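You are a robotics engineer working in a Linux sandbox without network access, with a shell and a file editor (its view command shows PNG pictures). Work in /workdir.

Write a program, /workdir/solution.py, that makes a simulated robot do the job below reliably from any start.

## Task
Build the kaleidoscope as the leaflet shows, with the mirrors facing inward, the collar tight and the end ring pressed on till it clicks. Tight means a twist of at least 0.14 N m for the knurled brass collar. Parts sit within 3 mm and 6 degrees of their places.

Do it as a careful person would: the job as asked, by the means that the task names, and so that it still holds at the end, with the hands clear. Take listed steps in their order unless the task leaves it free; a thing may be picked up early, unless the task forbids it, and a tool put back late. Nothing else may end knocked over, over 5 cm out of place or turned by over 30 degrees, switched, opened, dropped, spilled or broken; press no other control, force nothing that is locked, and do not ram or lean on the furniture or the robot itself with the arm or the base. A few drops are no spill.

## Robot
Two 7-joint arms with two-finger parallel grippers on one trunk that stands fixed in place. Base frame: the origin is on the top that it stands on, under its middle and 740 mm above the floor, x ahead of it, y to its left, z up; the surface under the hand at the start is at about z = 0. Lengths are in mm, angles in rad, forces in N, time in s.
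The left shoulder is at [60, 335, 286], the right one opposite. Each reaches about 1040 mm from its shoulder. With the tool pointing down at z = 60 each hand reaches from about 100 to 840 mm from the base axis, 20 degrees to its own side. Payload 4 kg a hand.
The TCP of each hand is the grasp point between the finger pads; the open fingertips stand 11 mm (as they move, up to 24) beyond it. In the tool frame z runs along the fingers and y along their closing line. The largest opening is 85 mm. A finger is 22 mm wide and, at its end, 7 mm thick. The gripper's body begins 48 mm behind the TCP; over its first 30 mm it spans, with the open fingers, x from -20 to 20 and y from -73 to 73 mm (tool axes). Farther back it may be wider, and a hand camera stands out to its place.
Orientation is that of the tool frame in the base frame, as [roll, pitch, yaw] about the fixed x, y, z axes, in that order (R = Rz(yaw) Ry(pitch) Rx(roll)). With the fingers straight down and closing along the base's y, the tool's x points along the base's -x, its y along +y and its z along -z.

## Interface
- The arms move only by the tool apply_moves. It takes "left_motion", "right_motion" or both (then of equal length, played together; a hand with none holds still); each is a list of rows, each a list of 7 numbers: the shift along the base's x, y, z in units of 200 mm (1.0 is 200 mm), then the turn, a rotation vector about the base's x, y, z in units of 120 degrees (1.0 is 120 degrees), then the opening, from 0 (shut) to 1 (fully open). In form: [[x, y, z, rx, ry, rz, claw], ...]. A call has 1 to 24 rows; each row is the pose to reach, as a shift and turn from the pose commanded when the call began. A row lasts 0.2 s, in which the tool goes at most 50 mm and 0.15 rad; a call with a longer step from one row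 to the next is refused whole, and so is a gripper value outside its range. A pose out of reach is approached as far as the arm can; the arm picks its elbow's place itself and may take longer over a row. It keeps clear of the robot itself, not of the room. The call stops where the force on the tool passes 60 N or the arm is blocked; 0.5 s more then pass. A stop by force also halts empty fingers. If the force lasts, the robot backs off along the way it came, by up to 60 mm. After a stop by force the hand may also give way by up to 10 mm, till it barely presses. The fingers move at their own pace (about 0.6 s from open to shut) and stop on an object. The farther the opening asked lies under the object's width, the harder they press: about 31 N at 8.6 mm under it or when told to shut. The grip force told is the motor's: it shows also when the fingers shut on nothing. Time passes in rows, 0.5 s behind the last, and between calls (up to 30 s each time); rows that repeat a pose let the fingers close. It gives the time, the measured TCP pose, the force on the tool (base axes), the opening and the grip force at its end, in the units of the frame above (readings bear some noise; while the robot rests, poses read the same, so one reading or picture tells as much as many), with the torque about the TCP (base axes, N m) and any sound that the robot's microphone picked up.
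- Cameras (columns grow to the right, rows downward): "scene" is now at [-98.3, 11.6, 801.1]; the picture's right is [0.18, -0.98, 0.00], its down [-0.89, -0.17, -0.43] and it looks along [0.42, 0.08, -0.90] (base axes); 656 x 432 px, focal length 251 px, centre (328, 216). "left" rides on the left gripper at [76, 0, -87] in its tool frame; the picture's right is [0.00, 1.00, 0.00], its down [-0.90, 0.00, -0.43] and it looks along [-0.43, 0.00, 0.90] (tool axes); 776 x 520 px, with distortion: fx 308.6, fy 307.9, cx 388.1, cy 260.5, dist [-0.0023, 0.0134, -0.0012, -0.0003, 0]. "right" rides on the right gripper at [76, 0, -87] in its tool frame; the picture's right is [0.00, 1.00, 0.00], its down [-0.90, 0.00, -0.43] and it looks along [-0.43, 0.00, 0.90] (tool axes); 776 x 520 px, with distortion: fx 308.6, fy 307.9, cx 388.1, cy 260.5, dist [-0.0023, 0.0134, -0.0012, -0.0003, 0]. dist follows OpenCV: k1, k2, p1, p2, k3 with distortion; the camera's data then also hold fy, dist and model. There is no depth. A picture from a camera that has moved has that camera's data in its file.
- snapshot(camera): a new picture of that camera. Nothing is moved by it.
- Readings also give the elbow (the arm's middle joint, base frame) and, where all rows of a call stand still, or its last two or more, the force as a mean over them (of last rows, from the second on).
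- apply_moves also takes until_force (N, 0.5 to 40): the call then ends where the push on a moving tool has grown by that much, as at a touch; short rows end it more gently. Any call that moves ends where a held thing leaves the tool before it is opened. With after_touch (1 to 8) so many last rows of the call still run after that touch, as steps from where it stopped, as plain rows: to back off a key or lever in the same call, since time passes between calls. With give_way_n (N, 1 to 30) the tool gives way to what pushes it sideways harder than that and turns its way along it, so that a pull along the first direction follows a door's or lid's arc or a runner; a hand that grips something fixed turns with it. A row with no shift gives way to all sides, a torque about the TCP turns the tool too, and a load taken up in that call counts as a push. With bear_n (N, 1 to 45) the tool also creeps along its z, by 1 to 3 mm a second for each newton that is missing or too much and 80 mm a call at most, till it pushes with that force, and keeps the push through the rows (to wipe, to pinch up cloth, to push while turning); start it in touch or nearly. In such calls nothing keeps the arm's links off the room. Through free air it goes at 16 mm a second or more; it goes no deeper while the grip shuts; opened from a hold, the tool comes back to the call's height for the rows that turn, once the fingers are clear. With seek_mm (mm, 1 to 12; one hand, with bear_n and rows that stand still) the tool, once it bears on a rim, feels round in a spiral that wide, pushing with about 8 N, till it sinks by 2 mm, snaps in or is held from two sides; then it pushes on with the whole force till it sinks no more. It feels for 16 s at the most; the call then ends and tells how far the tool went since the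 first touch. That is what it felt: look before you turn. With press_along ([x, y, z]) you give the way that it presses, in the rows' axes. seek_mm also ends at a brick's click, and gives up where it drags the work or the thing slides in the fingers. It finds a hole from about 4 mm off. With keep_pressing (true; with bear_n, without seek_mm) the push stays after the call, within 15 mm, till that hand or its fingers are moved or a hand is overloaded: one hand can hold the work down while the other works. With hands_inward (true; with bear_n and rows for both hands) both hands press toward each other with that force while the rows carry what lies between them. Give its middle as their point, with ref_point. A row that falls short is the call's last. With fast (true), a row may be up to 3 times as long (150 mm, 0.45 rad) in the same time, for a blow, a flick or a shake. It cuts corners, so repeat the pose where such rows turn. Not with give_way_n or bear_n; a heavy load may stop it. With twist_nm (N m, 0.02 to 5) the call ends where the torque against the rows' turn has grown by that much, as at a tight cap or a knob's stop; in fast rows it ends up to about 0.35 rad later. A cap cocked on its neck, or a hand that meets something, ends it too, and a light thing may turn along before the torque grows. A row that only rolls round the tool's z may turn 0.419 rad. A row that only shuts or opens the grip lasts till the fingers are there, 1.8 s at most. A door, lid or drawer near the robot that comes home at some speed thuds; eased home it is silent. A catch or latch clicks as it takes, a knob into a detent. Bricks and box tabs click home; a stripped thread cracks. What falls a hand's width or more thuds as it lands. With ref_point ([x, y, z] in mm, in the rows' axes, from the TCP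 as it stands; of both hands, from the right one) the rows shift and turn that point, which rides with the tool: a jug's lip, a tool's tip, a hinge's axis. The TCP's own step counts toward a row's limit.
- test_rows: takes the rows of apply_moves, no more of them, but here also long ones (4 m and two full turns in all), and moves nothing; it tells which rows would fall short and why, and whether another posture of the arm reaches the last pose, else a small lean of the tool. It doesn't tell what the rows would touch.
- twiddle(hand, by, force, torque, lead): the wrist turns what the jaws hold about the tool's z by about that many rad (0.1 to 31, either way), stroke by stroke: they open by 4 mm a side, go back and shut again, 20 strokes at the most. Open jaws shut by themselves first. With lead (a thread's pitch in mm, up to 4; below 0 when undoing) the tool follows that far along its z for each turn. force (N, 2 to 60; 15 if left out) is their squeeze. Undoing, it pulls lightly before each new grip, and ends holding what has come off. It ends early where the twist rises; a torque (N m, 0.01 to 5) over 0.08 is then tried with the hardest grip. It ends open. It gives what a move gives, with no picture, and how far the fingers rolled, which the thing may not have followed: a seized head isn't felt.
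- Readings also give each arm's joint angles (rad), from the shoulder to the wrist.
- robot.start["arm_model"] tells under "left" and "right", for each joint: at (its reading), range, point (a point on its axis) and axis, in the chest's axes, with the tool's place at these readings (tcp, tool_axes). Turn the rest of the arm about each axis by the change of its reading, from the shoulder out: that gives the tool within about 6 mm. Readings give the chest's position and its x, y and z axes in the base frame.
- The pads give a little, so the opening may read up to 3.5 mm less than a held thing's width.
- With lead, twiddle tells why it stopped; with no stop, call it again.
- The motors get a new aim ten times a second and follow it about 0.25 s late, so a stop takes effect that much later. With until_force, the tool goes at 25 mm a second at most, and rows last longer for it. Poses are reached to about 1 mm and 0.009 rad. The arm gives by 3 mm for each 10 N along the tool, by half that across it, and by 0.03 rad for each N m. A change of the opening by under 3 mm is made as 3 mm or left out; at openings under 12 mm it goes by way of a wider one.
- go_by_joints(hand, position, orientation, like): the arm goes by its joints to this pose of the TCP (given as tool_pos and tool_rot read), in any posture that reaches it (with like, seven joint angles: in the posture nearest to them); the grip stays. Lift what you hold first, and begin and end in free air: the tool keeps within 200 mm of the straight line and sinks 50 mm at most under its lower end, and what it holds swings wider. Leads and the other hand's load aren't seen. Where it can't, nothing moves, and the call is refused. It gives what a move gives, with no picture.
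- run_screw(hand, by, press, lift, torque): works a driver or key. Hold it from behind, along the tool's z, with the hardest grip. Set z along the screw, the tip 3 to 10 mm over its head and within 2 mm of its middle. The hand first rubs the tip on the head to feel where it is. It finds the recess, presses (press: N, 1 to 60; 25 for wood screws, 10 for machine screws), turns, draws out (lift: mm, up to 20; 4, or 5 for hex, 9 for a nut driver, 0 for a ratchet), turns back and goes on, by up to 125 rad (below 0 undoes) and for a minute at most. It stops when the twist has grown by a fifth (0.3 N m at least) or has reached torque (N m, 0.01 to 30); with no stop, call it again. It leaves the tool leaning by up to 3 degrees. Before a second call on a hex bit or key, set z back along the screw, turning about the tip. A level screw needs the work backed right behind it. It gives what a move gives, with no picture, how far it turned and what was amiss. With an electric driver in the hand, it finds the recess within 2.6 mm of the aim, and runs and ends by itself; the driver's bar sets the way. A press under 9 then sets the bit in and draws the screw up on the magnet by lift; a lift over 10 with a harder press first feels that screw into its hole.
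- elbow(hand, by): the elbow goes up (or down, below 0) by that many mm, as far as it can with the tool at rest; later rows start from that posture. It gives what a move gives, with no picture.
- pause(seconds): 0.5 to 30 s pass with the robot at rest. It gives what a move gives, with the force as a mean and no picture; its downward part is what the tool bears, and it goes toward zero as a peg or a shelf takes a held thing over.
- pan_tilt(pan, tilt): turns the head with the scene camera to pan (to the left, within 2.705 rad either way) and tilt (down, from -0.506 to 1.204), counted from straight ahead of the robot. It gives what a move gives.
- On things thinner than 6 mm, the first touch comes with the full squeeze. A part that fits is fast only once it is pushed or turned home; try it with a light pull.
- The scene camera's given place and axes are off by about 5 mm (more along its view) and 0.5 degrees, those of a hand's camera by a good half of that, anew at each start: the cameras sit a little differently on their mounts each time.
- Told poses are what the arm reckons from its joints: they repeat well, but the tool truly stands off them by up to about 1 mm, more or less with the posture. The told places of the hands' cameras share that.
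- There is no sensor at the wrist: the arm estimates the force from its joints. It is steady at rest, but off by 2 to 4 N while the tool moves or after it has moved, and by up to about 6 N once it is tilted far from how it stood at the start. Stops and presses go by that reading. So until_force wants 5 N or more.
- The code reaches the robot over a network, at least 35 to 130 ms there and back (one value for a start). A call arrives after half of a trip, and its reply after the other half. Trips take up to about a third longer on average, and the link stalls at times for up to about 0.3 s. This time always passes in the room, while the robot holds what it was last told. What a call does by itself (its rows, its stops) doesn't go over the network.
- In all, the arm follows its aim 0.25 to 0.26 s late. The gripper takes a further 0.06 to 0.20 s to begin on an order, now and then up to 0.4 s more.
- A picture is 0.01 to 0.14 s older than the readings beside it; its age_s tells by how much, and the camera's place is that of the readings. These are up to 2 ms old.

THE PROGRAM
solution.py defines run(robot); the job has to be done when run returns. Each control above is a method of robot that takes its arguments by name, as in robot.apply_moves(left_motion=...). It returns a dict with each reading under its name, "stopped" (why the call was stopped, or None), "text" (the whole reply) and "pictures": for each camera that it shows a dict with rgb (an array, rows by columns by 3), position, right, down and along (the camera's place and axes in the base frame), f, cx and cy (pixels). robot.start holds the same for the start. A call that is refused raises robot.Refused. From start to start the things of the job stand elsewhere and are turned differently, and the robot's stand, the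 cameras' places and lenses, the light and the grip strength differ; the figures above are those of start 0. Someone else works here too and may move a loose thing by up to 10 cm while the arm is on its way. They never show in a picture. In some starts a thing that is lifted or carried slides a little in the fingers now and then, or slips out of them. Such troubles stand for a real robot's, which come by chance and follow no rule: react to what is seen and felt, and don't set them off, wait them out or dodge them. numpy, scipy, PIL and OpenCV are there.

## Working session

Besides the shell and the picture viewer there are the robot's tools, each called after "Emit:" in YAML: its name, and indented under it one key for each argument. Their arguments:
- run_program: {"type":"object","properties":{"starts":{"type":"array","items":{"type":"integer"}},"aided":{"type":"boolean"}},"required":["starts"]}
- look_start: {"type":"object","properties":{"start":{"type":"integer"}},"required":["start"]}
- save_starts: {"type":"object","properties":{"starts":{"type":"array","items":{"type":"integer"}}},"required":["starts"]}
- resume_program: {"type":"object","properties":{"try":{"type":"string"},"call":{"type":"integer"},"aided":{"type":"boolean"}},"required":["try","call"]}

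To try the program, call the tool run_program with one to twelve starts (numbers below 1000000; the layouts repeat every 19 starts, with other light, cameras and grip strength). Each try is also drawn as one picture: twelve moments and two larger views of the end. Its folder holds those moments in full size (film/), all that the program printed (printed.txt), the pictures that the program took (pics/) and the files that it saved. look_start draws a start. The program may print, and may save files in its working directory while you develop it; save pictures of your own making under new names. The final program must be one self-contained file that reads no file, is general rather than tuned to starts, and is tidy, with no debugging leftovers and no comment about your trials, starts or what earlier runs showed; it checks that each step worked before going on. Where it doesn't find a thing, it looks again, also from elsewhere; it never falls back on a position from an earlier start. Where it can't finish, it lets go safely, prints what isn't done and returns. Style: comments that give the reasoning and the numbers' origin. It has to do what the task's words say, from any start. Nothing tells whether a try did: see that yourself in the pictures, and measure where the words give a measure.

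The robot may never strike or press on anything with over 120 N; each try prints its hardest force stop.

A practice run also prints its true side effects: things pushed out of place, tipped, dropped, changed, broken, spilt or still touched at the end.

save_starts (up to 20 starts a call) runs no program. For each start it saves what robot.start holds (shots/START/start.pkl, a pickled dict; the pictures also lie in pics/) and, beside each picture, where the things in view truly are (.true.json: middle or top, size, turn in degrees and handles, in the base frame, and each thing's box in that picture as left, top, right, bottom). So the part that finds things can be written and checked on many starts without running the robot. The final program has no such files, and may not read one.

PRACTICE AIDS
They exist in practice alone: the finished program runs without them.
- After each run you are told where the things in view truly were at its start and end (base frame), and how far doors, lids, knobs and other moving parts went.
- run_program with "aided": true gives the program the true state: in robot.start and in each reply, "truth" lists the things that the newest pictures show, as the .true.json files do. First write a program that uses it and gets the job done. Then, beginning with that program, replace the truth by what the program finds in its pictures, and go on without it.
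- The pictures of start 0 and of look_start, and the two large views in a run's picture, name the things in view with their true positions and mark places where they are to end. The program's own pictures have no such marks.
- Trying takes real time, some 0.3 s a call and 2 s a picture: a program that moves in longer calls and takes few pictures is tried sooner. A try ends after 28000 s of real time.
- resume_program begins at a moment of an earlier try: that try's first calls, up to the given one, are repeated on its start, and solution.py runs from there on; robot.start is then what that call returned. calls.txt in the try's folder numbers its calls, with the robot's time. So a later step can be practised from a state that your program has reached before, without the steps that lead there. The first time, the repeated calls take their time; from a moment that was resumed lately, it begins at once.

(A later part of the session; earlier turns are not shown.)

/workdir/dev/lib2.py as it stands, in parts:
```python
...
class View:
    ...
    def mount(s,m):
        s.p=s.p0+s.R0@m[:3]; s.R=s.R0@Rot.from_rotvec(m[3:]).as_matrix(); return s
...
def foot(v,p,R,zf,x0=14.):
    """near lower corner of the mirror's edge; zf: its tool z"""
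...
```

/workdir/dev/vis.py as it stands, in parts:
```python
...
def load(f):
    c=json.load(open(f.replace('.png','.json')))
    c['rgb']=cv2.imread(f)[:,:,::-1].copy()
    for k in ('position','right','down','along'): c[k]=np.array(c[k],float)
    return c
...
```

View /tmp/m.png

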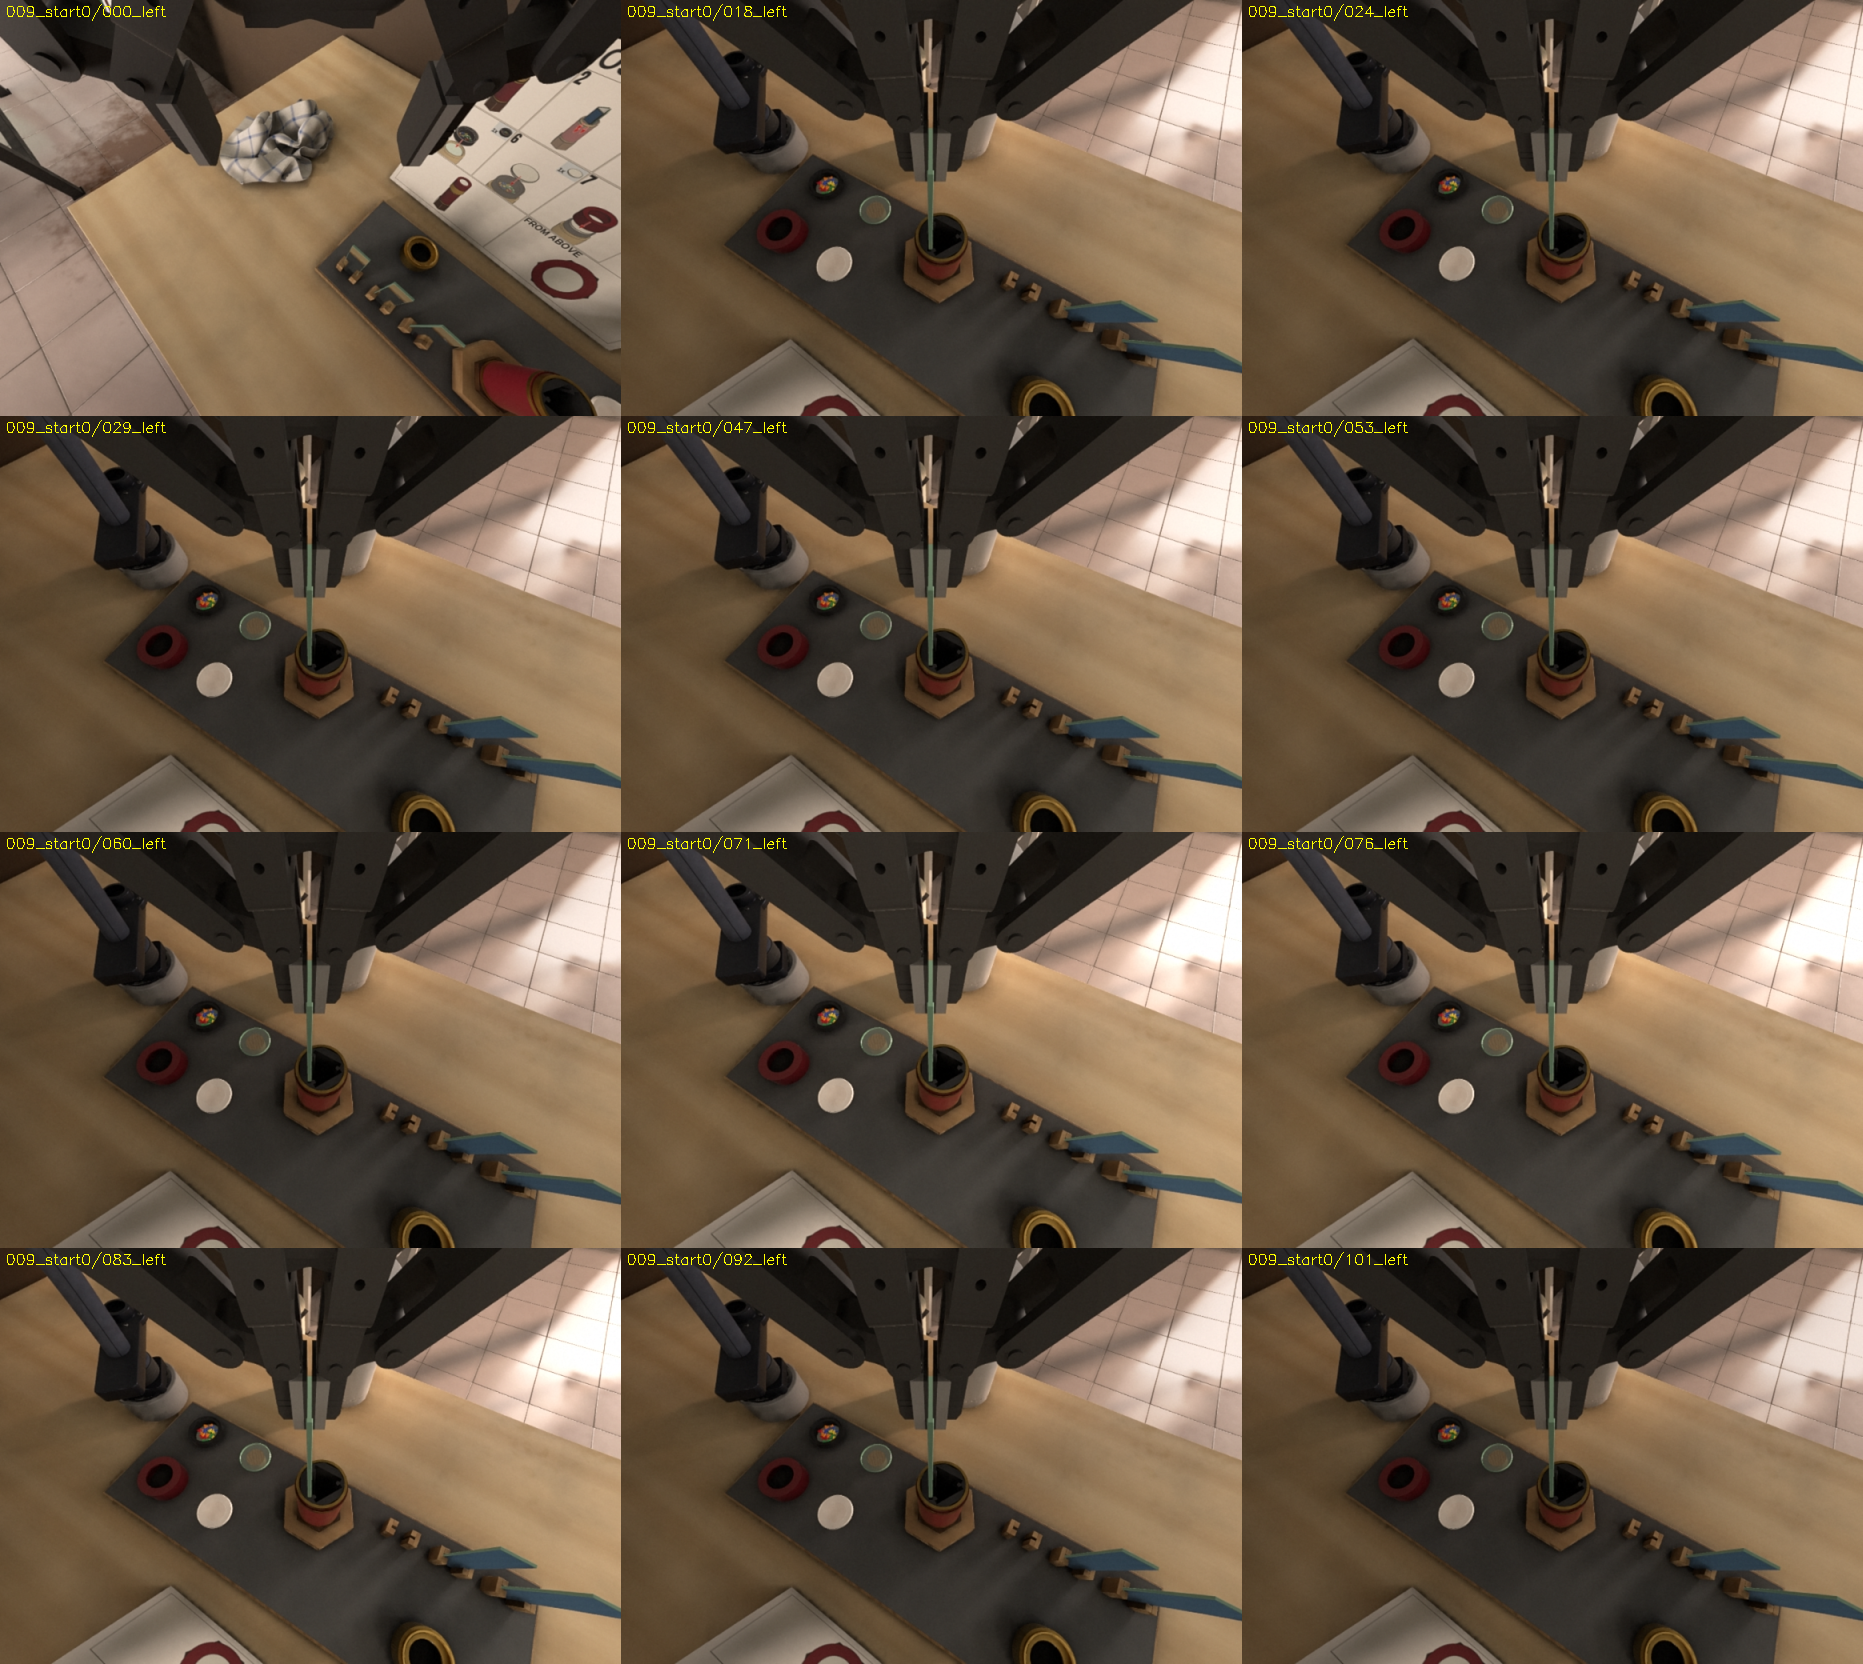

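```bash
mkdir -p /workdir/src; cd /workdir; cat > src/00_head.py <<'E'
import cv2
import numpy as np
from scipy.ndimage import gaussian_filter1d
from scipy.optimize import least_squares
from scipy.spatial.transform import Rotation

UP = np.array([0.0, 0.0, 1.0])
BOARD_TOP = 20.0
BOARD_X, BOARD_Y = (-60.0, 130.0), (-280.0, 280.0)
RIM_Z, RIM_R = 142.0, 21.35

def unit(degrees):
    """The level unit vector at this azimuth."""
    a = np.radians(degrees)
    return np.stack([np.cos(a), np.sin(a), 0 * a], -1)


def turn(degrees):
    """The rotation about the vertical by this angle."""
    c, s = np.cos(np.radians(degrees)), np.sin(np.radians(degrees))
    return np.array([[c, -s, 0], [s, c, 0], [0, 0, 1.0]])


def wrap(degrees):
    return (degrees + 180) % 360 - 180


def azimuth(v):
    return np.degrees(np.arctan2(v[1], v[0]))

E
cat > src/10_view.py <<'E'

class View:
    """A picture with its camera. `mount` corrects the told camera pose (shift, turn; camera axes)."""

    def __init__(self, picture, mount=np.zeros(6)):
        self.rgb = picture["rgb"].astype(np.float32)
        # The told axes are rounded, so take the nearest true rotation.
        u, _, vt = np.linalg.svd(np.array([picture[k] for k in ("right", "down", "along")], float).T)
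        self.told = np.array(picture["position"], float), u @ vt
        self.focal = np.array([picture["f"], picture.get("fy", picture["f"])], float)
        self.centre = np.array([picture["cx"], picture["cy"]], float)
        self.dist = np.array(picture.get("dist", [0] * 5), float)
        self.remount(mount)

    def remount(self, mount):
        place, axes = self.told
        self.place = place + axes @ mount[:3]
        self.axes = axes @ Rotation.from_rotvec(mount[3:]).as_matrix()
        return self

    def rays(self, points):
        """Directions to these points in the camera's axes; they do not depend on a later remount."""
        return (points - self.place) @ self.axes

    def on_level(self, rays, z):
        d = rays @ self.axes.T
        return self.place + d * ((z - self.place[2]) / d[..., 2:])

    def pixels(self, points):
        d = self.rays(np.asarray(points, float))
        depth = np.maximum(d[..., 2], 1e-3)
        x, y = np.clip(d[..., 0] / depth, -3, 3), np.clip(d[..., 1] / depth, -3, 3)
        k1, k2, p1, p2, k3 = self.dist
        r = x * x + y * y
        gain = 1 + np.minimum(r, 3) * (k1 + np.minimum(r, 3) * (k2 + k3 * np.minimum(r, 3)))
        x, y = x * gain + 2 * p1 * x * y + p2 * (r + 2 * x * x), y * gain + p1 * (r + 2 * y * y) + 2 * p2 * x * y
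        return np.stack([x, y], -1) * self.focal + self.centre

    def shows(self, points):
        uv = self.pixels(points)
        return ((uv >= 2) & (uv <= np.array(self.rgb.shape[1::-1]) - 3)).all(-1)

    def colours(self, points):
        """The colours at a 2-D array of base-frame points."""
        uv = self.pixels(points).astype(np.float32)
        return np.maximum(cv2.remap(self.rgb, uv[..., 0], uv[..., 1], cv2.INTER_CUBIC,
                                    borderMode=cv2.BORDER_REPLICATE), 0)


def logs(colours):
    """Log colours: light and colour cast become offsets. The 8 keeps the grain of dark pixels small."""
    return np.log(colours + 8)


def level_grid(centre, yaw, xs, ys, z):
    """Points [i, j] at xs[i], ys[j] in axes turned by yaw about `centre`, at height z."""
    return (np.array([centre[0], centre[1], z])
            + xs[:, None, None] * unit(yaw) + ys[None, :, None] * unit(yaw + 90))

E
cat > src/20_board.py <<'E'

def board_outline():
    """Points along the board's edge with their outward normals, in the board's frame."""
    (x0, x1), (y0, y1) = BOARD_X, BOARD_Y
    sides = [((x, y, BOARD_TOP), (n, 0, 0)) for x, n in ((x0, -1), (x1, 1)) for y in np.arange(y0 + 10, y1, 10)]
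    ends = [((x, y, BOARD_TOP), (0, n, 0)) for y, n in ((y0, -1), (y1, 1)) for x in np.arange(x0 + 10, x1, 10)]
    return np.array(sides + ends, float).transpose(1, 0, 2)


def warmth(colours):
    """High on the bright yellow wood, low on the dark grey mat."""
    return logs(colours) @ np.array([1.5, 0.0, -1.0], np.float32)


def find_board(view):
    """Barrel place, board yaw and a score (0..2) from a picture of the whole table.

    Every place and yaw is scored by the mat-to-wood step along the board's outline, plus the red of
    a barrel standing at that place, which also tells the board's two ends apart.
    """
    cell = 5.0
    span = np.arange(-1100, 1101, cell)
    yaws = np.arange(0, 360, 2.0)
    flat = level_grid((0, 0), 0, span, span, BOARD_TOP)
    wood = np.where(view.shows(flat), warmth(view.colours(flat)), np.nan).astype(np.float32)
    red = 0
    for z in (65, 85, 105, 125):
        axis = flat + (z - BOARD_TOP) * UP
        red = red + np.clip(logs(view.colours(axis)) @ [1, -1.5, 0.5] - 0.2, 0, 0.5) * view.shows(axis) / 2
    red = cv2.GaussianBlur(red.astype(np.float32), (0, 0), 2)
    cells = np.argwhere(red > 0.3)
    if not len(cells):
        return None, None, 0.0
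    cells = cells[np.argsort(-red[tuple(cells.T)])[:1500]]
    points, normals = board_outline()[:, ::2, :2]
    wood = np.pad(wood, 70, constant_values=np.nan)
    best = (None, None, 0.0)
    for yaw in yaws:
        inner, outer = (np.round((points + d * normals) @ turn(yaw)[:2, :2].T / cell).astype(int) + 70
                        + cells[:, None] for d in (-9, 9))
        step = wood[outer[..., 0], outer[..., 1]] - wood[inner[..., 0], inner[..., 1]]
        score = np.clip(np.nan_to_num(step) / 0.5, -0.5, 1).mean(1) * 1.5 + red[tuple(cells.T)] * 0.5
        k = np.argmax(score)
        if score[k] > best[2]:
            best = (span[cells[k]], yaw, score[k])
    return best
E
cat > dev/t_board.py <<'E'
import sys,pickle,json,time,glob
src=''.join(open(f).read() for f in sorted(glob.glob('src/[0-2]*.py')))
exec(src)
B=json.load(open('dev/boards.json'))
for s,b in B.items():
    st=pickle.load(open(f'shots/{s}/start.pkl','rb'))
    t=time.time();p,yaw,sc=find_board(View(st['pictures']['scene']))
    print(s,(p-b[:2]).round(),wrap(yaw-b[2]),round(sc,2),round(time.time()-t,1))
E
python dev/t_board.py
```

```text
0 [-6. -4.] -1.0 1.6 0.5
1 [-11.  -4.] 1.0 1.5 0.5
2 [0. 5.] 0.0 1.42 0.6
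3 [-21.  -9.] 1.0 1.47 0.5
4 [-1. -9.] 1.0 1.45 0.5
5 [-6. -0.] 1.0 1.74 0.6
6 [-15. -15.] -1.0 1.51 0.6
7 [-6.  6.] -1.0 1.46 0.6
8 [-1. -0.] 1.0 1.58 0.5
9 [5. 5.] 0.0 1.42 0.5
10 [-11.   1.] 1.0 1.52 0.5
11 [-10.  -5.] 1.0 1.62 0.5
12 [-6.  1.] -1.0 1.47 0.4
13 [4. 1.] 1.0 1.46 0.5
14 [5. 5.] 0.0 1.45 0.5
15 [0. 5.] 0.0 1.43 0.6
16 [-16.  -9.] 1.0 1.45 0.5
17 [-5.  0.] 0.0 1.43 0.6
18 [ 9. -0.] 1.0 1.7 0.5
19 [ 9. -9.] -1.0 1.55 0.5
20 [ 4. -4.] -1.0 1.55 0.5
21 [-5. 10.] 0.0 1.35 0.6
22 [-26.   1.] 1.0 1.46 0.6
23 [4. 6.] 1.0 1.51 0.6
24 [ -6. -15.] -1.0 1.55 0.5
25 [-11. -15.] -1.0 1.61 0.5
26 [ 9. -4.] 1.0 1.47 0.5
27 [-25. -10.] -1.0 1.55 0.5
28 [5. 5.] 0.0 1.44 0.5
29 [-6. -9.] -1.0 1.43 0.4
30 [-1. -0.] 1.0 1.59 0.5
31 [ 4. -4.] -1.0 1.52 0.5
32 [5. 1.] 1.0 1.62 0.5
33 [10. 10.] 0.0 1.39 0.5
34 [10. -5.] 0.0 1.38 0.6
35 [-1.  6.] 1.0 1.52 0.5
36 [10.  0.] 0.0 1.37 0.6
37 [-21. -20.] 1.0 1.54 0.5
40 [-5. 10.] 0.0 1.43 0.4
```

```bash
cd /workdir; cat > src/30_arm.py <<'E'

class Trouble(Exception):
    """A step could not be done; the text says why."""


def tool_axes(az, tilt=0.0):
    """Tool pointing down, its camera looking along azimuth `az`; `tilt` leans the wrist to the camera's side."""
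    c, s = np.cos(np.radians(tilt)), np.sin(np.radians(tilt))
    return turn(az) @ np.array([[-c, 0, s], [0, 1, 0], [-s, 0, -c]])


def fingertip(opening):
    """How far the fingertips stand beyond the TCP: the pads swing on 57 mm links (11 mm open, 24 shut)."""
    return np.sqrt(57.1 ** 2 - (opening / 2 - 5) ** 2) - 32.5


def hand_balls(opening):
    """Balls (x, y, z, radius; tool axes) that cover fingers, knuckles, body, wrist and camera."""
    tip, half = fingertip(opening), opening / 2
    side = [(x, half + 4, tip - back, 5) for x in (-7, 7) for back in (5, 17, 29)]
    side += [(0, half + 14, tip - 45, 14), (0, half / 2 + 32, -42, 16), (0, 53, -62, 20)]
    middle = [(0, 0, -82, 38), (0, 0, -120, 42), (50, 0, -122, 25), (80, 0, -100, 29)]
    middle += [(0, 0, z, 47) for z in (-170, -215, -260, -310)]
    return np.array(side + [(x, -y, z, r) for x, y, z, r in side] + middle, float)


class Arm:
    """One arm: its readings, its reach, and moves given as absolute poses."""

    def __init__(self, rig, name):
        self.rig, self.name = rig, name
        self.mount = None
        self.opening = min(85.0, self.width)
        self.random = np.random.default_rng(0)
        model = rig.robot.start["arm_model"][name]
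        chest = np.array(rig.reply["chest position"], float)
        joints = chest + np.array(model["point"]) @ np.array(rig.reply["chest axes"])
        tcp = chest + np.array(model["tcp"]) @ np.array(rig.reply["chest axes"])
        self.shoulder = np.array([*joints[0, :2], joints[1, 2]])
        self.upper, self.fore, self.hand = np.linalg.norm(np.diff([*joints[1::2], tcp], axis=0), axis=1)
        # The elbow's limit sets how near the wrist can come to the shoulder.
        self.nearest = np.sqrt(self.upper ** 2 + self.fore ** 2
                               + 2 * self.upper * self.fore * np.cos(model["range"][3][1]))
        self.wrist_limit, self.roll_limit = (np.degrees(model["range"][j][1]) for j in (5, 6))
        self.roll_sign = np.sign(np.dot(model["axis"][6], np.cross(*self.axes[:, :2].T)))

    def read(self, what):
        return np.array(self.rig.reply[f"{self.name}_{what}"], float)

    @property
    def place(self):
        return self.read("tool_pos")

    @property
    def axes(self):
        return Rotation.from_euler("xyz", self.read("tool_rot")).as_matrix()

    @property
    def width(self):
        return float(self.read("grip_width"))

    @property
    def az(self):
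        return azimuth(self.axes[:, 1]) - 90

    @property
    def tilt(self):
        return np.degrees(np.arcsin(np.clip(-self.axes[2, 0], -1, 1)))

    @property
    def pose(self):
        return self.place, self.az, self.tilt

    def wrist(self, place, az, tilt):
        return place - self.hand * tool_axes(az, tilt)[:, 2]

    def roll(self, place, az, tilt):
        """The last joint's angle with the elbow upright: 0 when the camera looks back at the arm's foot."""
        return wrap(az - azimuth(self.wrist(place, az, tilt) - self.shoulder) - 180)

    def posture(self, place, az, tilt):
        """Elbow and wrist with the elbow upright, and the margin to the joints' limits (mm or degrees)."""
        wrist = self.wrist(place, az, tilt)
        line = wrist - self.shoulder
        d = np.linalg.norm(line)
        out = (self.upper ** 2 - self.fore ** 2 + d * d) / (2 * d)
        across = UP - line * line[2] / d ** 2
        elbow = (self.shoulder + line * out / d
                 + across / np.linalg.norm(across) * np.sqrt(max(self.upper ** 2 - out ** 2, 0)))
        forearm = (wrist - elbow) / np.linalg.norm(wrist - elbow)
        bend = np.degrees(np.arccos(forearm @ tool_axes(az, tilt)[:, 2]))
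        # A wrist right over the foot is singular, so it stays 100 mm away from the foot's axis.
        margin = min(2 * (d - self.nearest), self.upper + self.fore - 5 - d, np.linalg.norm(line[:2]) - 100,
                     2 * (self.wrist_limit - bend), 1.5 * (self.roll_limit - abs(self.roll(place, az, tilt))))
        return elbow, wrist, margin

    def balls(self, pose, opening, elbow):
        """Balls that cover the hand at this pose and, last, eight for the forearm and upper arm."""
        place, az, tilt = pose
        hand = hand_balls(opening)
        hand[:, :3] = place + hand[:, :3] @ tool_axes(az, tilt).T
        share = np.array([0.25, 0.5, 0.75, 1.0])[:, None]
        wrist = self.wrist(*pose)
        links = np.vstack([wrist + share * (elbow - wrist), elbow + 0.85 * share * (self.shoulder - elbow)])
        return np.vstack([hand, np.c_[links, np.full(8, 52.0)]])

    def rows(self, steps, **options):
        """One call; each step is (shift in mm, turn in rad) from the pose now commanded."""
        motion = [[*map(float, np.divide(shift, 200)), *map(float, np.divide(spin, np.radians(120))),
                   min(1.0, self.opening / 85)] for shift, spin in steps]
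        return self.rig.call("apply_moves", **{f"{self.name}_motion": motion}, **options)

    def shift(self, shift, stride=30.0, **options):
        n = int(np.clip(np.ceil(np.linalg.norm(shift) / stride), 1, 24))
        return self.rows([(np.multiply(shift, i / n), np.zeros(3)) for i in range(1, n + 1)], **options)

    def grip(self, opening):
        self.opening = opening
        self.rows([(np.zeros(3), np.zeros(3))])

    def path(self, stops):
        """Poses one row apart through these stops, never rolling through the last joint's limit."""
        poses = [self.pose]
        true_roll = -self.roll_sign * np.degrees(self.read("joint angles")[6])
        roll = true_roll + wrap(self.roll(*self.pose) - true_roll)
        for place, az, tilt in stops:
            place0, az0, tilt0 = poses[-1]
            swing = wrap(azimuth(self.wrist(place, az, tilt) - self.shoulder)
                         - azimuth(self.wrist(*poses[-1]) - self.shoulder))
            spin = self.roll(place, az, tilt) - roll + swing
            roll = self.roll(place, az, tilt)
            # A row may hold 50 mm and 0.15 rad; 42 mm and 7.5 degrees leave room for the landing error.
            n = int(np.ceil(max(np.linalg.norm(place - place0) / 42, np.hypot(spin, tilt - tilt0) / 7.5) - 0.02))
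            poses += [(place0 + (place - place0) * i / n, az0 + spin * i / n, tilt0 + (tilt - tilt0) * i / n)
                      for i in range(1, n + 1)]
        return poses[1:]

    def follow(self, poses, **options):
        """Moves through these poses; returns why a call stopped early, if one did."""
        for first in range(0, len(poses), 22):
            place, axes = self.place, self.axes
            steps = [(p - place, Rotation.from_matrix(tool_axes(az, tilt) @ axes.T).as_rotvec())
                     for p, az, tilt in poses[first:first + 22]]
            stopped = self.rows(steps, **options)["stopped"]
            if stopped:
                return stopped
        return None

    # A move lands up to 0.5 mm and 4 mrad off at random on each axis that it moves, and the readings show
    # by how much. So fine positioning approaches the goal anew until one landing is good enough.

    def level(self, az, tilt, tolerance=0.003):
        moved, goals = np.zeros(3), []
        for _ in range(10):
            error = Rotation.from_matrix(tool_axes(az, tilt) @ self.axes.T).as_rotvec()
            wrong = np.abs(error) >= tolerance
            if not wrong.any():
                return
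            goals.append(moved + error)
            spin = (np.mean(goals, 0) - moved) * wrong
            spin *= min(1, 0.1 / max(np.linalg.norm(spin), 1e-9))
            detour = self.random.choice([-1, 1], 3) * self.random.uniform(0.012, 0.025, 3) * wrong
            moved += spin
            self.rows([(np.zeros(3), s) for s in (spin + detour, spin, spin)])

    def settle(self, point, goal, tolerance):
        """Brings `point` (tool axes) to `goal`, within `tolerance` along each of the tool's axes."""
        moved, goals = np.zeros(3), []
        for _ in range(25):
            error = goal - self.place - self.axes @ point
            if (np.abs(error @ turn(self.az)) < tolerance).all():
                return
            goals.append(moved + error)
            shift = np.mean(goals, 0) - moved
            detour = self.random.choice([-1, 1], 3) * self.random.uniform(1.2, 2.6, 3)
            detour[2] = abs(detour[2])
            if abs(error[2]) < tolerance[2]:
                shift[2] = detour[2] = 0
            moved += shift
            self.rows([(s, np.zeros(3)) for s in (shift + detour, shift, shift)])

    def look(self):
        picture = self.rig.call("snapshot", camera=self.name)["pictures"][self.name]
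        return View(picture) if self.mount is None else View(picture, self.mount)


class Rig:
    """The robot with its latest readings."""

    def __init__(self, robot):
        self.robot, self.reply = robot, robot.start
        self.arms = [Arm(self, name) for name in ("left", "right")]

    def call(self, control, **arguments):
        reply = getattr(self.robot, control)(**arguments)
        self.reply = {**self.reply, **reply}
        return reply

    def other(self, arm):
        return self.arms[arm is self.arms[0]]
E
python - <<'E'
import pickle,numpy as np,glob
src=''.join(open(f).read() for f in sorted(glob.glob('src/[0-3]*.py')))
exec(src)
np.set_printoptions(precision=1,suppress=True,linewidth=170)
class R: pass
for s in range(19):
    r=R();r.start=pickle.load(open(f'shots/{s}/start.pkl','rb'))
    rig=Rig(r)
    for a in rig.arms:
        e,w,m=a.posture(*a.pose)
        print(s,a.name,a.place,'az %.0f'%a.az,'roll %.0f'%a.roll(*a.pose),'true %.0f'%(-a.roll_sign*np.degrees(a.read('joint angles')[6])),a.read('joint angles'),e,a.read('elbow'),round(m))
print(a.shoulder,a.upper,a.fore,a.hand,a.nearest)
E
```

```text
0 left [417.2 468.4 362.7] az 0 roll 159 true 153 [ 0.1  0.2  0.6  1.5 -0.1  1.5 -2.7] [125.3 355.2 700.7] [136. 329. 700.] 24
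0 right [ 364.4 -257.9  244.6] az -0 roll 167 true -162 [-1.8 -0.4 -1.7  2.  -0.4  1.2 -2.8] [  94.8 -321.8  705.1] [  85.9 -175.1  676. ] 13
1 left [420.7 465.1 367.6] az -0 roll 159 true 155 [-0.   0.2  0.4  1.5 -0.1  1.5 -2.7] [127.  355.2 700.4] [134.1 338.9 700.1] 23
1 right [ 363.9 -257.7  244.1] az 0 roll 167 true -136 [-1.9 -0.8 -1.3  2.  -0.7  1.5 -2.4] [  95.8 -321.4  705.1] [135.9 -43.1 585.1] 12
2 left [535.6 -89.5 285.5] az -0 roll -139 true -139 [ 0.7  0.9  0.   0.6 -0.   1.7  2.4] [301.6 116.9 556.6] [305.  121.  556.9] 25
2 right [ 412.1 -625.8  333.5] az -0 roll -140 true -133 [-0.4  0.4  0.4  1.3 -0.1  1.5 -2.3] [ 173.  -424.9  680.1] [ 194.8 -401.2  678. ] 52
3 left [381.5 523.9 347.1] az -0 roll 149 true 143 [-0.1  0.2  0.6  1.6 -0.1  1.4 -2.5] [115.1 363.1 701.5] [130.  341.  701.1] 39
3 right [ 364.  -257.8  244.3] az 0 roll 167 true -132 [-1.9 -0.8 -1.2  2.  -0.8  1.6 -2.3] [  95.1 -321.7  704.8] [150.  -27.1 564. ] 13
4 left [421.  464.8 325.3] az 0 roll 160 true 152 [ 0.1  0.2  0.6  1.6 -0.1  1.4 -2.6] [132.2 357.  699.5] [147.  323.9 697.9] 23
4 right [ 363.7 -257.8  245.1] az -0 roll 167 true -162 [-1.8 -0.4 -1.7  2.  -0.4  1.2 -2.8] [  95.2 -321.7  705.2] [  86.  -176.2  676.8] 13
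5 left [377.8 535.4 368.7] az -0 roll 147 true 142 [-0.1  0.2  0.5  1.5 -0.1  1.5 -2.5] [114.9 365.5 701.5] [128.2 346.1 700.8] 42
5 right [ 363.9 -258.   244.1] az 2 roll 159 true 138 [ 1.  -0.3  0.6  2.4  0.5  0.5  2.4] [ -17.3 -362.5  698.1] [  -3.9 -432.1  689. ] 24
6 left [365.6 509.5 370. ] az 0 roll 150 true 147 [-0.2  0.1  0.4  1.6 -0.   1.5 -2.6] [ 95.4 350.8 704.6] [ 99.1 344.  705. ] 38
6 right [376.    3.3 284.6] az 0 roll 134 true -9 [-1.6 -0.7 -1.8  1.4  2.5 -1.6 -0.2] [ 167.4 -216.9  676.8] [ 67.  -53.  603.2] 62
7 left [414.6 486.3 386.2] az 0 roll 156 true 147 [ 0.2  0.2  0.8  1.4 -0.1  1.6 -2.6] [126.8 359.6 700.2] [148.  320.1 697.2] 28
7 right [ 364.3 -258.2  244.2] az 0 roll 167 true -141 [-1.8 -0.7 -1.3  2.  -0.7  1.4 -2.5] [  95.4 -321.5  705.1] [118.9 -66.9 609.2] 12
8 left [437.8 466.1 372.3] az -0 roll 160 true 152 [ 0.1  0.2  0.6  1.4 -0.1  1.5 -2.7] [142.4 359.6 697.6] [157.9 324.1 695.3] 22
8 right [ 363.6 -257.9  244. ] az 2 roll 159 true 138 [ 1.  -0.3  0.6  2.4  0.5  0.5  2.4] [ -17.2 -362.9  698.3] [  -3.1 -432.   688.9] 24
9 left [538.  -77.  284.7] az -0 roll -140 true -142 [ 0.7  0.8  0.1  0.6 -0.1  1.7  2.5] [299.6 126.  565.2] [296.1 121.9 565. ] 31
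9 right [ 367.3 -401.5  392.8] az -0 roll -167 true -167 [-0.1  0.   0.1  1.6  0.   1.6 -2.9] [  61.6 -330.4  706.4] [  59.8 -335.1  707. ] 12
10 left [397.8 573.1 366. ] az -0 roll 144 true 136 [-0.2  0.3  0.6  1.4 -0.1  1.5 -2.4] [143.1 389.8 694. ] [167.  360.1 692. ] 46
10 right [ 363.7 -257.9  244.2] az -0 roll 167 true -162 [-1.8 -0.4 -1.7  2.  -0.4  1.2 -2.8] [  95.  -321.8  705.3] [  86.1 -174.2  676. ] 13
11 left [445.2 606.9 309.7] az 0 roll 144 true 135 [-0.3  0.4  0.5  1.4 -0.2  1.4 -2.4] [193.6 426.1 673.1] [220.  393.  670.1] 46
11 right [375.4  18.8 285.3] az 0 roll 132 true -10 [-1.6 -0.7 -1.7  1.4  2.4 -1.6 -0.2] [ 171.5 -207.   672.6] [ 66.9 -39.9 591.3] 64
12 left [374.7 559.6 355.2] az -0 roll 144 true 139 [-0.3  0.2  0.4  1.5 -0.1  1.5 -2.4] [122.3 375.5 699.6] [133.9 360.9 699.1] 47
12 right [ 364.1 -257.6  244.6] az 0 roll 167 true -154 [-1.8 -0.5 -1.5  2.  -0.5  1.2 -2.7] [  95.3 -321.6  705.3] [  94.2 -132.8  656.2] 13
13 left [394.  488.2 370.3] az -0 roll 155 true 150 [-0.   0.1  0.5  1.5 -0.1  1.5 -2.6] [110.5 354.1 702.8] [117.9 339.  703. ] 31
13 right [ 363.8 -257.7  244.2] az -0 roll 167 true -136 [-1.9 -0.8 -1.3  2.  -0.7  1.5 -2.4] [  95.1 -321.5  705.1] [136.1 -44.1 584.9] 13
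14 left [537.1 -83.1 284.8] az -0 roll -139 true -136 [ 0.7  0.9 -0.2  0.6  0.2  1.7  2.4] [300.8 121.5 560.6] [317.  139.  558.8] 28
14 right [ 406.8 -633.2  305.6] az -0 roll -139 true -135 [-0.6  0.4  0.2  1.4 -0.1  1.4 -2.4] [ 174.7 -430.3  678. ] [ 183.2 -421.   678. ] 54
15 left [541.3 -50.7 285.3] az 0 roll -142 true -135 [ 0.6  0.8 -0.4  0.7  0.3  1.6  2.4] [294.9 144.2 581.4] [322.9 175.1 576.2] 43
15 right [ 373.5 -395.2  350.1] az 0 roll -168 true 146 [ 1.8 -0.6  1.2  1.7  0.6  1.7  2.6] [  69.1 -331.9  706.4] [ 117.1 -573.1  624.9] 10
16 left [369.5 508.5 393.3] az -0 roll 150 true 146 [-0.1  0.1  0.5  1.5 -0.1  1.6 -2.5] [ 97.1 351.3 704.5] [105.1 338.9 703.9] 38
16 right [ 363.8 -257.6  244. ] az 0 roll 167 true -141 [-1.8 -0.7 -1.3  2.  -0.7  1.4 -2.5] [  95.9 -321.5  705.1] [118.  -68.9 611.1] 12
17 left [536.5 -88.2 284.9] az -0 roll -139 true -136 [ 0.7  0.9 -0.2  0.6  0.2  1.7  2.4] [301.9 117.7 557.2] [318.1 135.2 554.9] 25
17 right [ 349.1 -521.   395.2] az 0 roll -146 true -145 [-0.3  0.1  0.3  1.5 -0.   1.6 -2.5] [  86.7 -347.8  705.4] [  88.1 -346.2  704.8] 43
18 left [357.  544.7 380.3] az -0 roll 144 true 141 [-0.3  0.1  0.4  1.5 -0.   1.5 -2.5] [103.  360.7 703.4] [109.  352.9 702.8] 46
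18 right [ 364.  -257.9  244.3] az 2 roll 159 true 133 [ 1.1 -0.3  0.6  2.4  0.5  0.5  2.3] [ -17.2 -363.   698.3] [   4.1 -445.9  686. ] 24
[  60.2 -330.2  285.9] 420.82791019608004 314.46934667785985 309.4732621730026 243.26462212170605
```

```bash
cd /workdir; ls runs/016_start0/film runs/002_start0/pics; python - <<'E'
import cv2
i=cv2.imread('runs/016_start0/film.png');print(i.shape)
E
```

```text
runs/002_start0/pics:
000_left.json
000_left.png
000_right.json
000_right.png
000_scene.json
000_scene.png
003_left.json
003_left.png
006_left.json
006_left.png
008_left.json
008_left.png
010_left.json
010_left.png
012_left.json
012_left.png
015_left.json
015_left.png
017_left.json
017_left.png
019_left.json
019_left.png
021_left.json
021_left.png

runs/016_start0/film:
00_421s.png
01_445s.png
02_445s.png
03_469s.png
04_469s.png
05_495s.png
06_495s.png
07_522s.png
08_522s.png
09_552s.png
10_552s.png
11_563s.png
(1000, 1280, 3)
```

View /workdir/runs/016_start0/film.png

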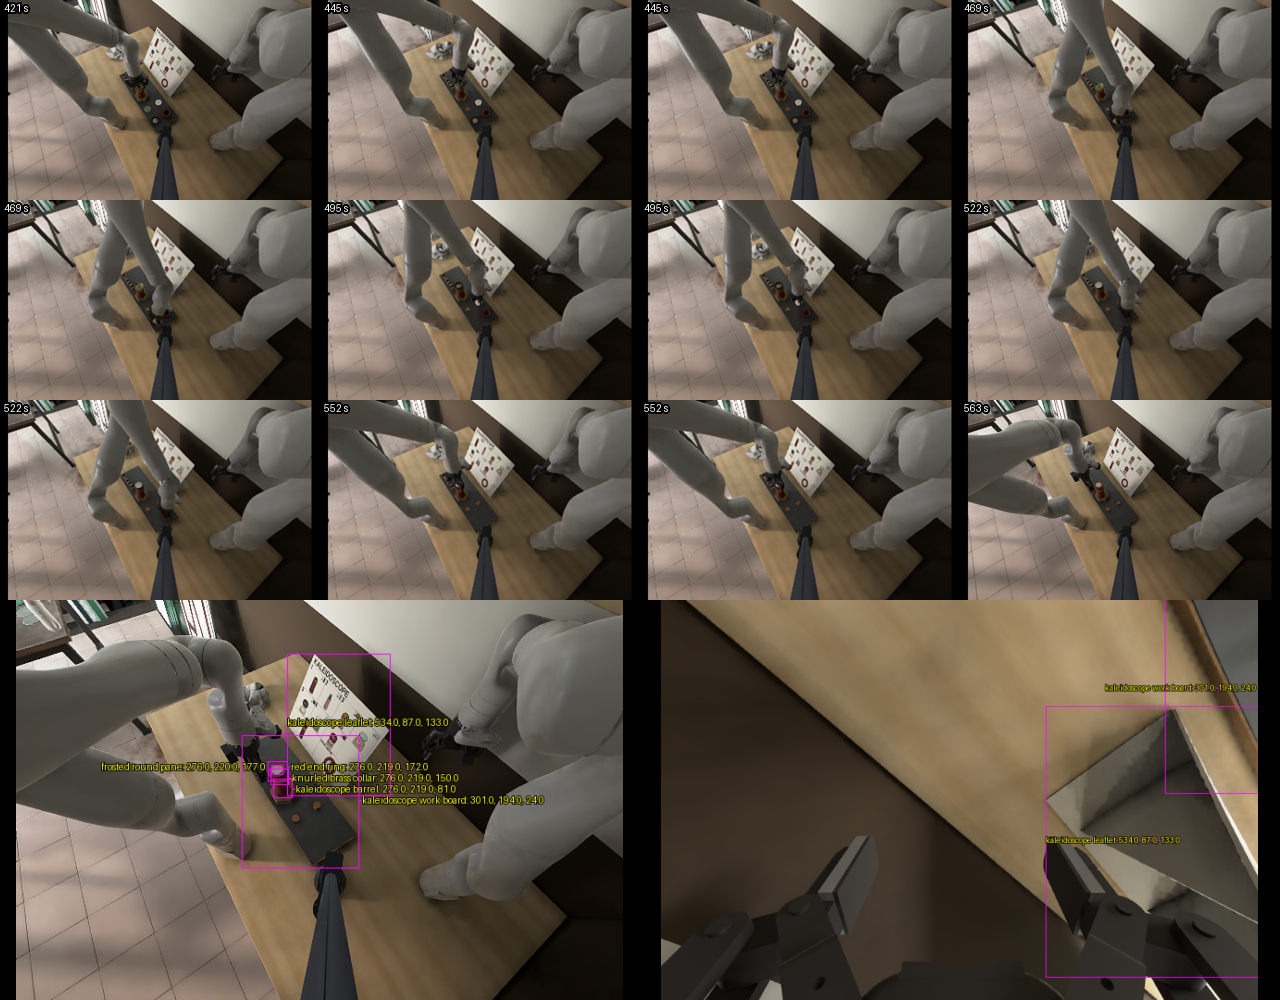

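```bash
cd /workdir; cat > dev/dbg.py <<'E'

np.set_printoptions(precision=2,suppress=True,linewidth=170)
def show(arm,tag=''):
    L=arm.rig.reply;h=arm.name
    ex=[l for l in L['text'].split('\n') if not l.startswith(('left_','right_','chest','head','time_s','left joints','right joints'))]
    print(tag,h,'t',L['time_s'],arm.place,'az %.1f tilt %.1f'%(arm.az,arm.tilt),'F',L[h+'_force'],'w',arm.width,'q',arm.read('joint angles'),'el',arm.read('elbow'),*ex)
E
cat src/[0-3]*.py dev/dbg.py > solution.py; cat >> solution.py <<'E'

def run(robot):
    rig=Rig(robot);L,R=rig.arms
    p,yaw,sc=find_board(View(robot.start['pictures']['scene']))
    for d in (0.,-.6):
        rig.call('pan_tilt',pan=float(np.radians(wrap(yaw))+d),tilt=0.25)
        rig.call('snapshot',camera='scene')
    show(R,'start')
    a=azimuth(R.place-R.shoulder)
    q=R.shoulder+230*unit(a);q[2]=300
    pl,az,t=R.pose
    n=8
    print(R.follow([(pl+(q-pl)*i/n,az,t*(1-i/n)) for i in range(1,n+1)]));show(R,'in')
    for k in range(2):
        rig.call('elbow',hand='right',by=250.);show(R,'elbow')
    rig.call('snapshot',camera='scene')
E
```

```text
(no output)
```

Emit:
run_program:
  starts: [3,6,5,15]

```text
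start 3: the program ran to its end; ended at 10 s after 8 calls; force stops 0; side effects: none; picture: runs/018_start3/film.png
truly, at the start (base frame, mm): mirror strip middle [424.0, 403.0, 81.0], turned -135.0 degrees; mirror strip middle [378.0, 357.0, 81.0], turned -135.0 degrees; mirror strip middle [332.0, 311.0, 81.0], turned -135.0 degrees; clear round pane middle [180.0, 152.0, 40.0], turned -45.0 degrees; glass chip dish middle [113.0, 85.0, 28.0], turned -45.0 degrees; frosted round pane middle [244.0, 88.0, 40.0], turned -45.0 degrees; knurled brass collar middle [453.0, 283.0, 35.0], turned -45.0 degrees; red end ring middle [177.0, 21.0, 32.0], turned -45.0 degrees; kaleidoscope leaflet middle [503.0, 54.0, 133.0], turned -130.0 degrees; kaleidoscope barrel middle [276.0, 219.0, 81.0], turned -135.0 degrees
truly, at the end (base frame, mm): mirror strip middle [424.0, 403.0, 81.0], turned -135.0 degrees; mirror strip middle [378.0, 357.0, 81.0], turned -135.0 degrees; mirror strip middle [332.0, 311.0, 81.0], turned -135.0 degrees; glass chip dish middle [113.0, 85.0, 28.0], turned -45.0 degrees; frosted round pane middle [244.0, 88.0, 40.0], turned -45.0 degrees; knurled brass collar middle [453.0, 283.0, 35.0], turned -45.0 degrees; red end ring middle [177.0, 21.0, 32.0], turned -45.0 degrees; kaleidoscope barrel middle [276.0, 219.0, 81.0], turned -135.0 degrees; kaleidoscope leaflet middle [503.0, 54.0, 133.0], turned -130.0 degrees
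start right t 4.1 [ 364.  -257.8  244.3] az 0.0 tilt 0.1 F [0.4, 0.1, -0.1] w 85.3 q [-1.89 -0.83 -1.22  1.96 -0.77  1.55 -2.3 ] el [150.  -27.1 564. ] taken
None
in right t 6.5 [ 283.4 -276.2  299.8] az 0.1 tilt 0.2 F [0.1, 1.4, 0.3] w 85.3 q [-1.66 -0.76 -0.89  2.02 -0.56  1.65 -2.26] el [ 78.  -38.9 588.9]
elbow right t 8.6 [ 279.8 -272.7  296.4] az 0.7 tilt -0.5 F [-1.0, 1.2, 0.5] w 85.3 q [-1.22 -0.42 -0.97  2.02 -0.34  1.38 -2.77] el [  -9.1 -168.1  667.9] right hand out of reach, approached as far as the arm can: row 1 the right forearm leant on something, up to 52 N hardest press of base, trunk or arm so far: 45 N stops so far: 1 stopped (right hand): the arm was blocked (forearm on something outside); the commanded pose is now the measured one
elbow right t 9.8 [ 275.5 -269.   292.9] az 1.5 tilt -0.8 F [-0.2, 0.2, -1.0] w 85.3 q [-1.1  -0.37 -0.96  2.03 -0.28  1.35 -2.88] el [ -18.3 -194.   675.7] right hand out of reach, approached as far as the arm can: row 1 the right forearm leant on something, up to 68 N hardest press of base, trunk or arm so far: 63 N stops so far: 2 stopped (right hand): the arm was blocked (forearm on something outside); the commanded pose is now the measured one

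start 6: the program ran to its end; ended at 10 s after 8 calls; force stops 0; side effects: none; picture: runs/018_start6/film.png
truly, at the start (base frame, mm): mirror strip middle [424.0, 474.0, 81.0], turned -135.0 degrees; mirror strip middle [378.0, 428.0, 81.0], turned -135.0 degrees; mirror strip middle [332.0, 382.0, 81.0], turned -135.0 degrees; clear round pane middle [180.0, 223.0, 40.0], turned -45.0 degrees; glass chip dish middle [113.0, 156.0, 28.0], turned -45.0 degrees; frosted round pane middle [244.0, 159.0, 40.0], turned -45.0 degrees; knurled brass collar middle [452.0, 354.0, 35.0], turned -45.0 degrees; red end ring middle [177.0, 92.0, 32.0], turned -45.0 degrees; kaleidoscope leaflet middle [462.0, 68.0, 133.0], turned -130.0 degrees; kaleidoscope barrel middle [276.0, 290.0, 81.0], turned -135.0 degrees; kaleidoscope work board middle [300.0, 265.0, 24.0], turned -135.0 degrees
truly, at the end (base frame, mm): mirror strip middle [424.0, 474.0, 81.0], turned -135.0 degrees; mirror strip middle [378.0, 428.0, 81.0], turned -135.0 degrees; mirror strip middle [332.0, 382.0, 81.0], turned -135.0 degrees; clear round pane middle [180.0, 223.0, 40.0], turned -45.0 degrees; glass chip dish middle [113.0, 156.0, 28.0], turned -45.0 degrees; frosted round pane middle [244.0, 159.0, 40.0], turned -45.0 degrees; knurled brass collar middle [452.0, 354.0, 35.0], turned -45.0 degrees; red end ring middle [177.0, 92.0, 32.0], turned -45.0 degrees; kaleidoscope barrel middle [276.0, 290.0, 81.0], turned -135.0 degrees; kaleidoscope leaflet middle [462.0, 68.0, 133.0], turned -130.0 degrees; kaleidoscope work board middle [300.0, 265.0, 24.0], turned -135.0 degrees
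start right t 4.2 [376.    3.3 284.6] az 0.1 tilt -0.0 F [0.0, 0.0, 0.0] w 85.1 q [-1.64 -0.7  -1.76  1.43  2.45 -1.55 -0.16] el [ 67.  -53.  603.2] taken
None
in right t 6.6 [ 218.1 -163.1  299.7] az 0.1 tilt 0.2 F [1.1, -0.2, 0.6] w 85.1 q [-0.76 -0.49 -0.96  2.02  2.73 -1.43 -0.07] el [ -92.9 -194.   654.1]
elbow right t 8.6 [ 212.9 -161.   298.9] az 1.4 tilt 0.4 F [0.7, -1.1, 0.3] w 85.1 q [-0.28 -0.27 -0.83  2.02  2.95 -1.31 -0.46] el [ -55.9 -304.9  689.9] right hand out of reach, approached as far as the arm can: row 1 the right forearm leant on something, up to 65 N hardest press of base, trunk or arm so far: 61 N stops so far: 1 stopped (right hand): the arm was blocked (forearm on something outside); the commanded pose is now the measured one
elbow right t 9.8 [ 208.9 -158.7  298.4] az 2.4 tilt 0.7 F [-0.5, -1.5, 0.1] w 85.1 q [-0.18 -0.26 -0.8   2.02  2.97 -1.3  -0.52] el [ -50.2 -318.1  692. ] right hand out of reach, approached as far as the arm can: row 1 the right forearm leant on something, up to 62 N hardest press of base, trunk or arm so far: 61 N stops so far: 2 stopped (right hand): the arm was blocked (forearm on something outside); the commanded pose is now the measured one

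start 5: the program ran to its end; ended at 8 s after 8 calls; force stops 0; side effects: none; picture: runs/018_start5/film.png
truly, at the start (base frame, mm): mirror strip middle [424.0, 474.0, 81.0], turned -135.0 degrees; mirror strip middle [378.0, 428.0, 81.0], turned -135.0 degrees; mirror strip middle [332.0, 382.0, 81.0], turned -135.0 degrees; clear round pane middle [180.0, 223.0, 40.0], turned -45.0 degrees; glass chip dish middle [113.0, 156.0, 28.0], turned -45.0 degrees; frosted round pane middle [244.0, 159.0, 40.0], turned -45.0 degrees; knurled brass collar middle [453.0, 354.0, 35.0], turned -45.0 degrees; red end ring middle [177.0, 92.0, 32.0], turned -45.0 degrees; kaleidoscope leaflet middle [440.0, 55.0, 133.0], turned -144.0 degrees; kaleidoscope barrel middle [276.0, 290.0, 81.0], turned -135.0 degrees
truly, at the end (base frame, mm): mirror strip middle [424.0, 474.0, 81.0], turned -135.0 degrees; mirror strip middle [378.0, 428.0, 81.0], turned -135.0 degrees; mirror strip middle [332.0, 382.0, 81.0], turned -135.0 degrees; clear round pane middle [180.0, 223.0, 40.0], turned -45.0 degrees; frosted round pane middle [244.0, 159.0, 40.0], turned -45.0 degrees; knurled brass collar middle [453.0, 354.0, 35.0], turned -45.0 degrees; kaleidoscope leaflet middle [440.0, 55.0, 133.0], turned -144.0 degrees; kaleidoscope barrel middle [276.0, 290.0, 81.0], turned -135.0 degrees
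start right t 4.0 [ 363.9 -258.   244.1] az 1.7 tilt 27.7 F [0.0, 0.4, -0.4] w 85.2 q [ 0.96 -0.3   0.56  2.42  0.46  0.52  2.41] el [  -3.9 -432.1  689. ] taken
stopped in row 3 (right hand): the arm was blocked (forearm on something outside); the commanded pose is now the measured one
in right t 5.9 [ 346.3 -266.2  240.4] az 1.6 tilt 24.4 F [-0.8, -1.2, -0.9] w 85.2 q [ 0.95 -0.28  0.47  2.4   0.48  0.65  2.36] el [  -1.  -424.9  691. ] the right forearm leant on something, up to 21 N stops so far: 1 stopped in row 3 (right hand): the arm was blocked (forearm on something outside); the commanded pose is now the measured one
elbow right t 6.7 [ 346.3 -266.   240.6] az 1.6 tilt 24.4 F [-0.8, -1.1, -0.9] w 85.2 q [ 0.95 -0.28  0.47  2.4   0.48  0.65  2.36] el [  -1.  -424.9  691. ] right hand out of reach, approached as far as the arm can: row 1 stops so far: 1
elbow right t 7.6 [ 346.3 -266.1  240.5] az 1.6 tilt 24.4 F [-0.8, -1.1, -0.8] w 85.2 q [ 0.95 -0.28  0.47  2.4   0.48  0.65  2.36] el [  -1.  -424.9  691. ] right hand out of reach, approached as far as the arm can: row 1 stops so far: 1

start 15: the program ran to its end; ended at 9 s after 8 calls; force stops 0; side effects: none; picture: runs/018_start15/film.png
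truly, at the start (base frame, mm): mirror strip middle [165.0, -65.0, 81.0], turned -90.0 degrees; mirror strip middle [165.0, -130.0, 81.0], turned -90.0 degrees; mirror strip middle [165.0, -195.0, 81.0], turned -90.0 degrees; glass chip dish middle [170.0, -510.0, 28.0], turned 0.0 degrees; frosted round pane middle [260.0, -415.0, 40.0], turned 0.0 degrees; knurled brass collar middle [270.0, -130.0, 35.0], turned 0.0 degrees; red end ring middle [260.0, -510.0, 32.0], turned 0.0 degrees; kaleidoscope leaflet middle [487.0, -376.0, 133.0], turned -91.0 degrees; kaleidoscope barrel middle [190.0, -300.0, 81.0], turned -90.0 degrees; kaleidoscope work board middle [225.0, -300.0, 24.0], turned -90.0 degrees
truly, at the end (base frame, mm): mirror strip middle [165.0, -65.0, 81.0], turned -90.0 degrees; mirror strip middle [165.0, -130.0, 81.0], turned -90.0 degrees; mirror strip middle [165.0, -195.0, 81.0], turned -90.0 degrees; clear round pane middle [170.0, -415.0, 40.0], turned 0.0 degrees; glass chip dish middle [170.0, -510.0, 28.0], turned 0.0 degrees; frosted round pane middle [260.0, -415.0, 40.0], turned 0.0 degrees; knurled brass collar middle [270.0, -130.0, 35.0], turned 0.0 degrees; red end ring middle [260.0, -510.0, 32.0], turned 0.0 degrees; kaleidoscope barrel middle [190.0, -300.0, 81.0], turned -90.0 degrees; kaleidoscope leaflet middle [487.0, -376.0, 133.0], turned -91.0 degrees; kaleidoscope work board middle [225.0, -300.0, 24.0], turned -90.0 degrees
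start right t 3.7 [ 373.5 -395.2  350.1] az 0.1 tilt -0.0 F [0.0, 0.0, 0.1] w 85.1 q [ 1.76 -0.65  1.19  1.72  0.6   1.67  2.56] el [ 117.1 -573.1  624.9] taken
None
in right t 6.0 [ 284.9 -376.8  299.9] az 0.1 tilt 0.1 F [0.2, -0.3, 0.4] w 85.1 q [ 1.53 -0.69  0.93  2.06  0.54  1.54  2.4 ] el [  57.  -594.   612.9]
elbow right t 8.3 [ 285.6 -376.8  300.1] az 0.1 tilt 0.1 F [0.1, 0.2, 0.4] w 85.1 q [ 0.8  -0.29  0.76  2.05  0.21  1.31  3.03] el [ -16.  -419.   689.9] right hand out of reach, approached as far as the arm can: row 1
elbow right t 9.2 [ 285.5 -376.7  300.2] az 0.1 tilt 0.1 F [0.1, 0.2, 0.4] w 85.1 q [ 0.8  -0.29  0.76  2.05  0.21  1.31  3.02] el [ -16.  -419.   689.9] right hand out of reach, approached as far as the arm can: row 1
```

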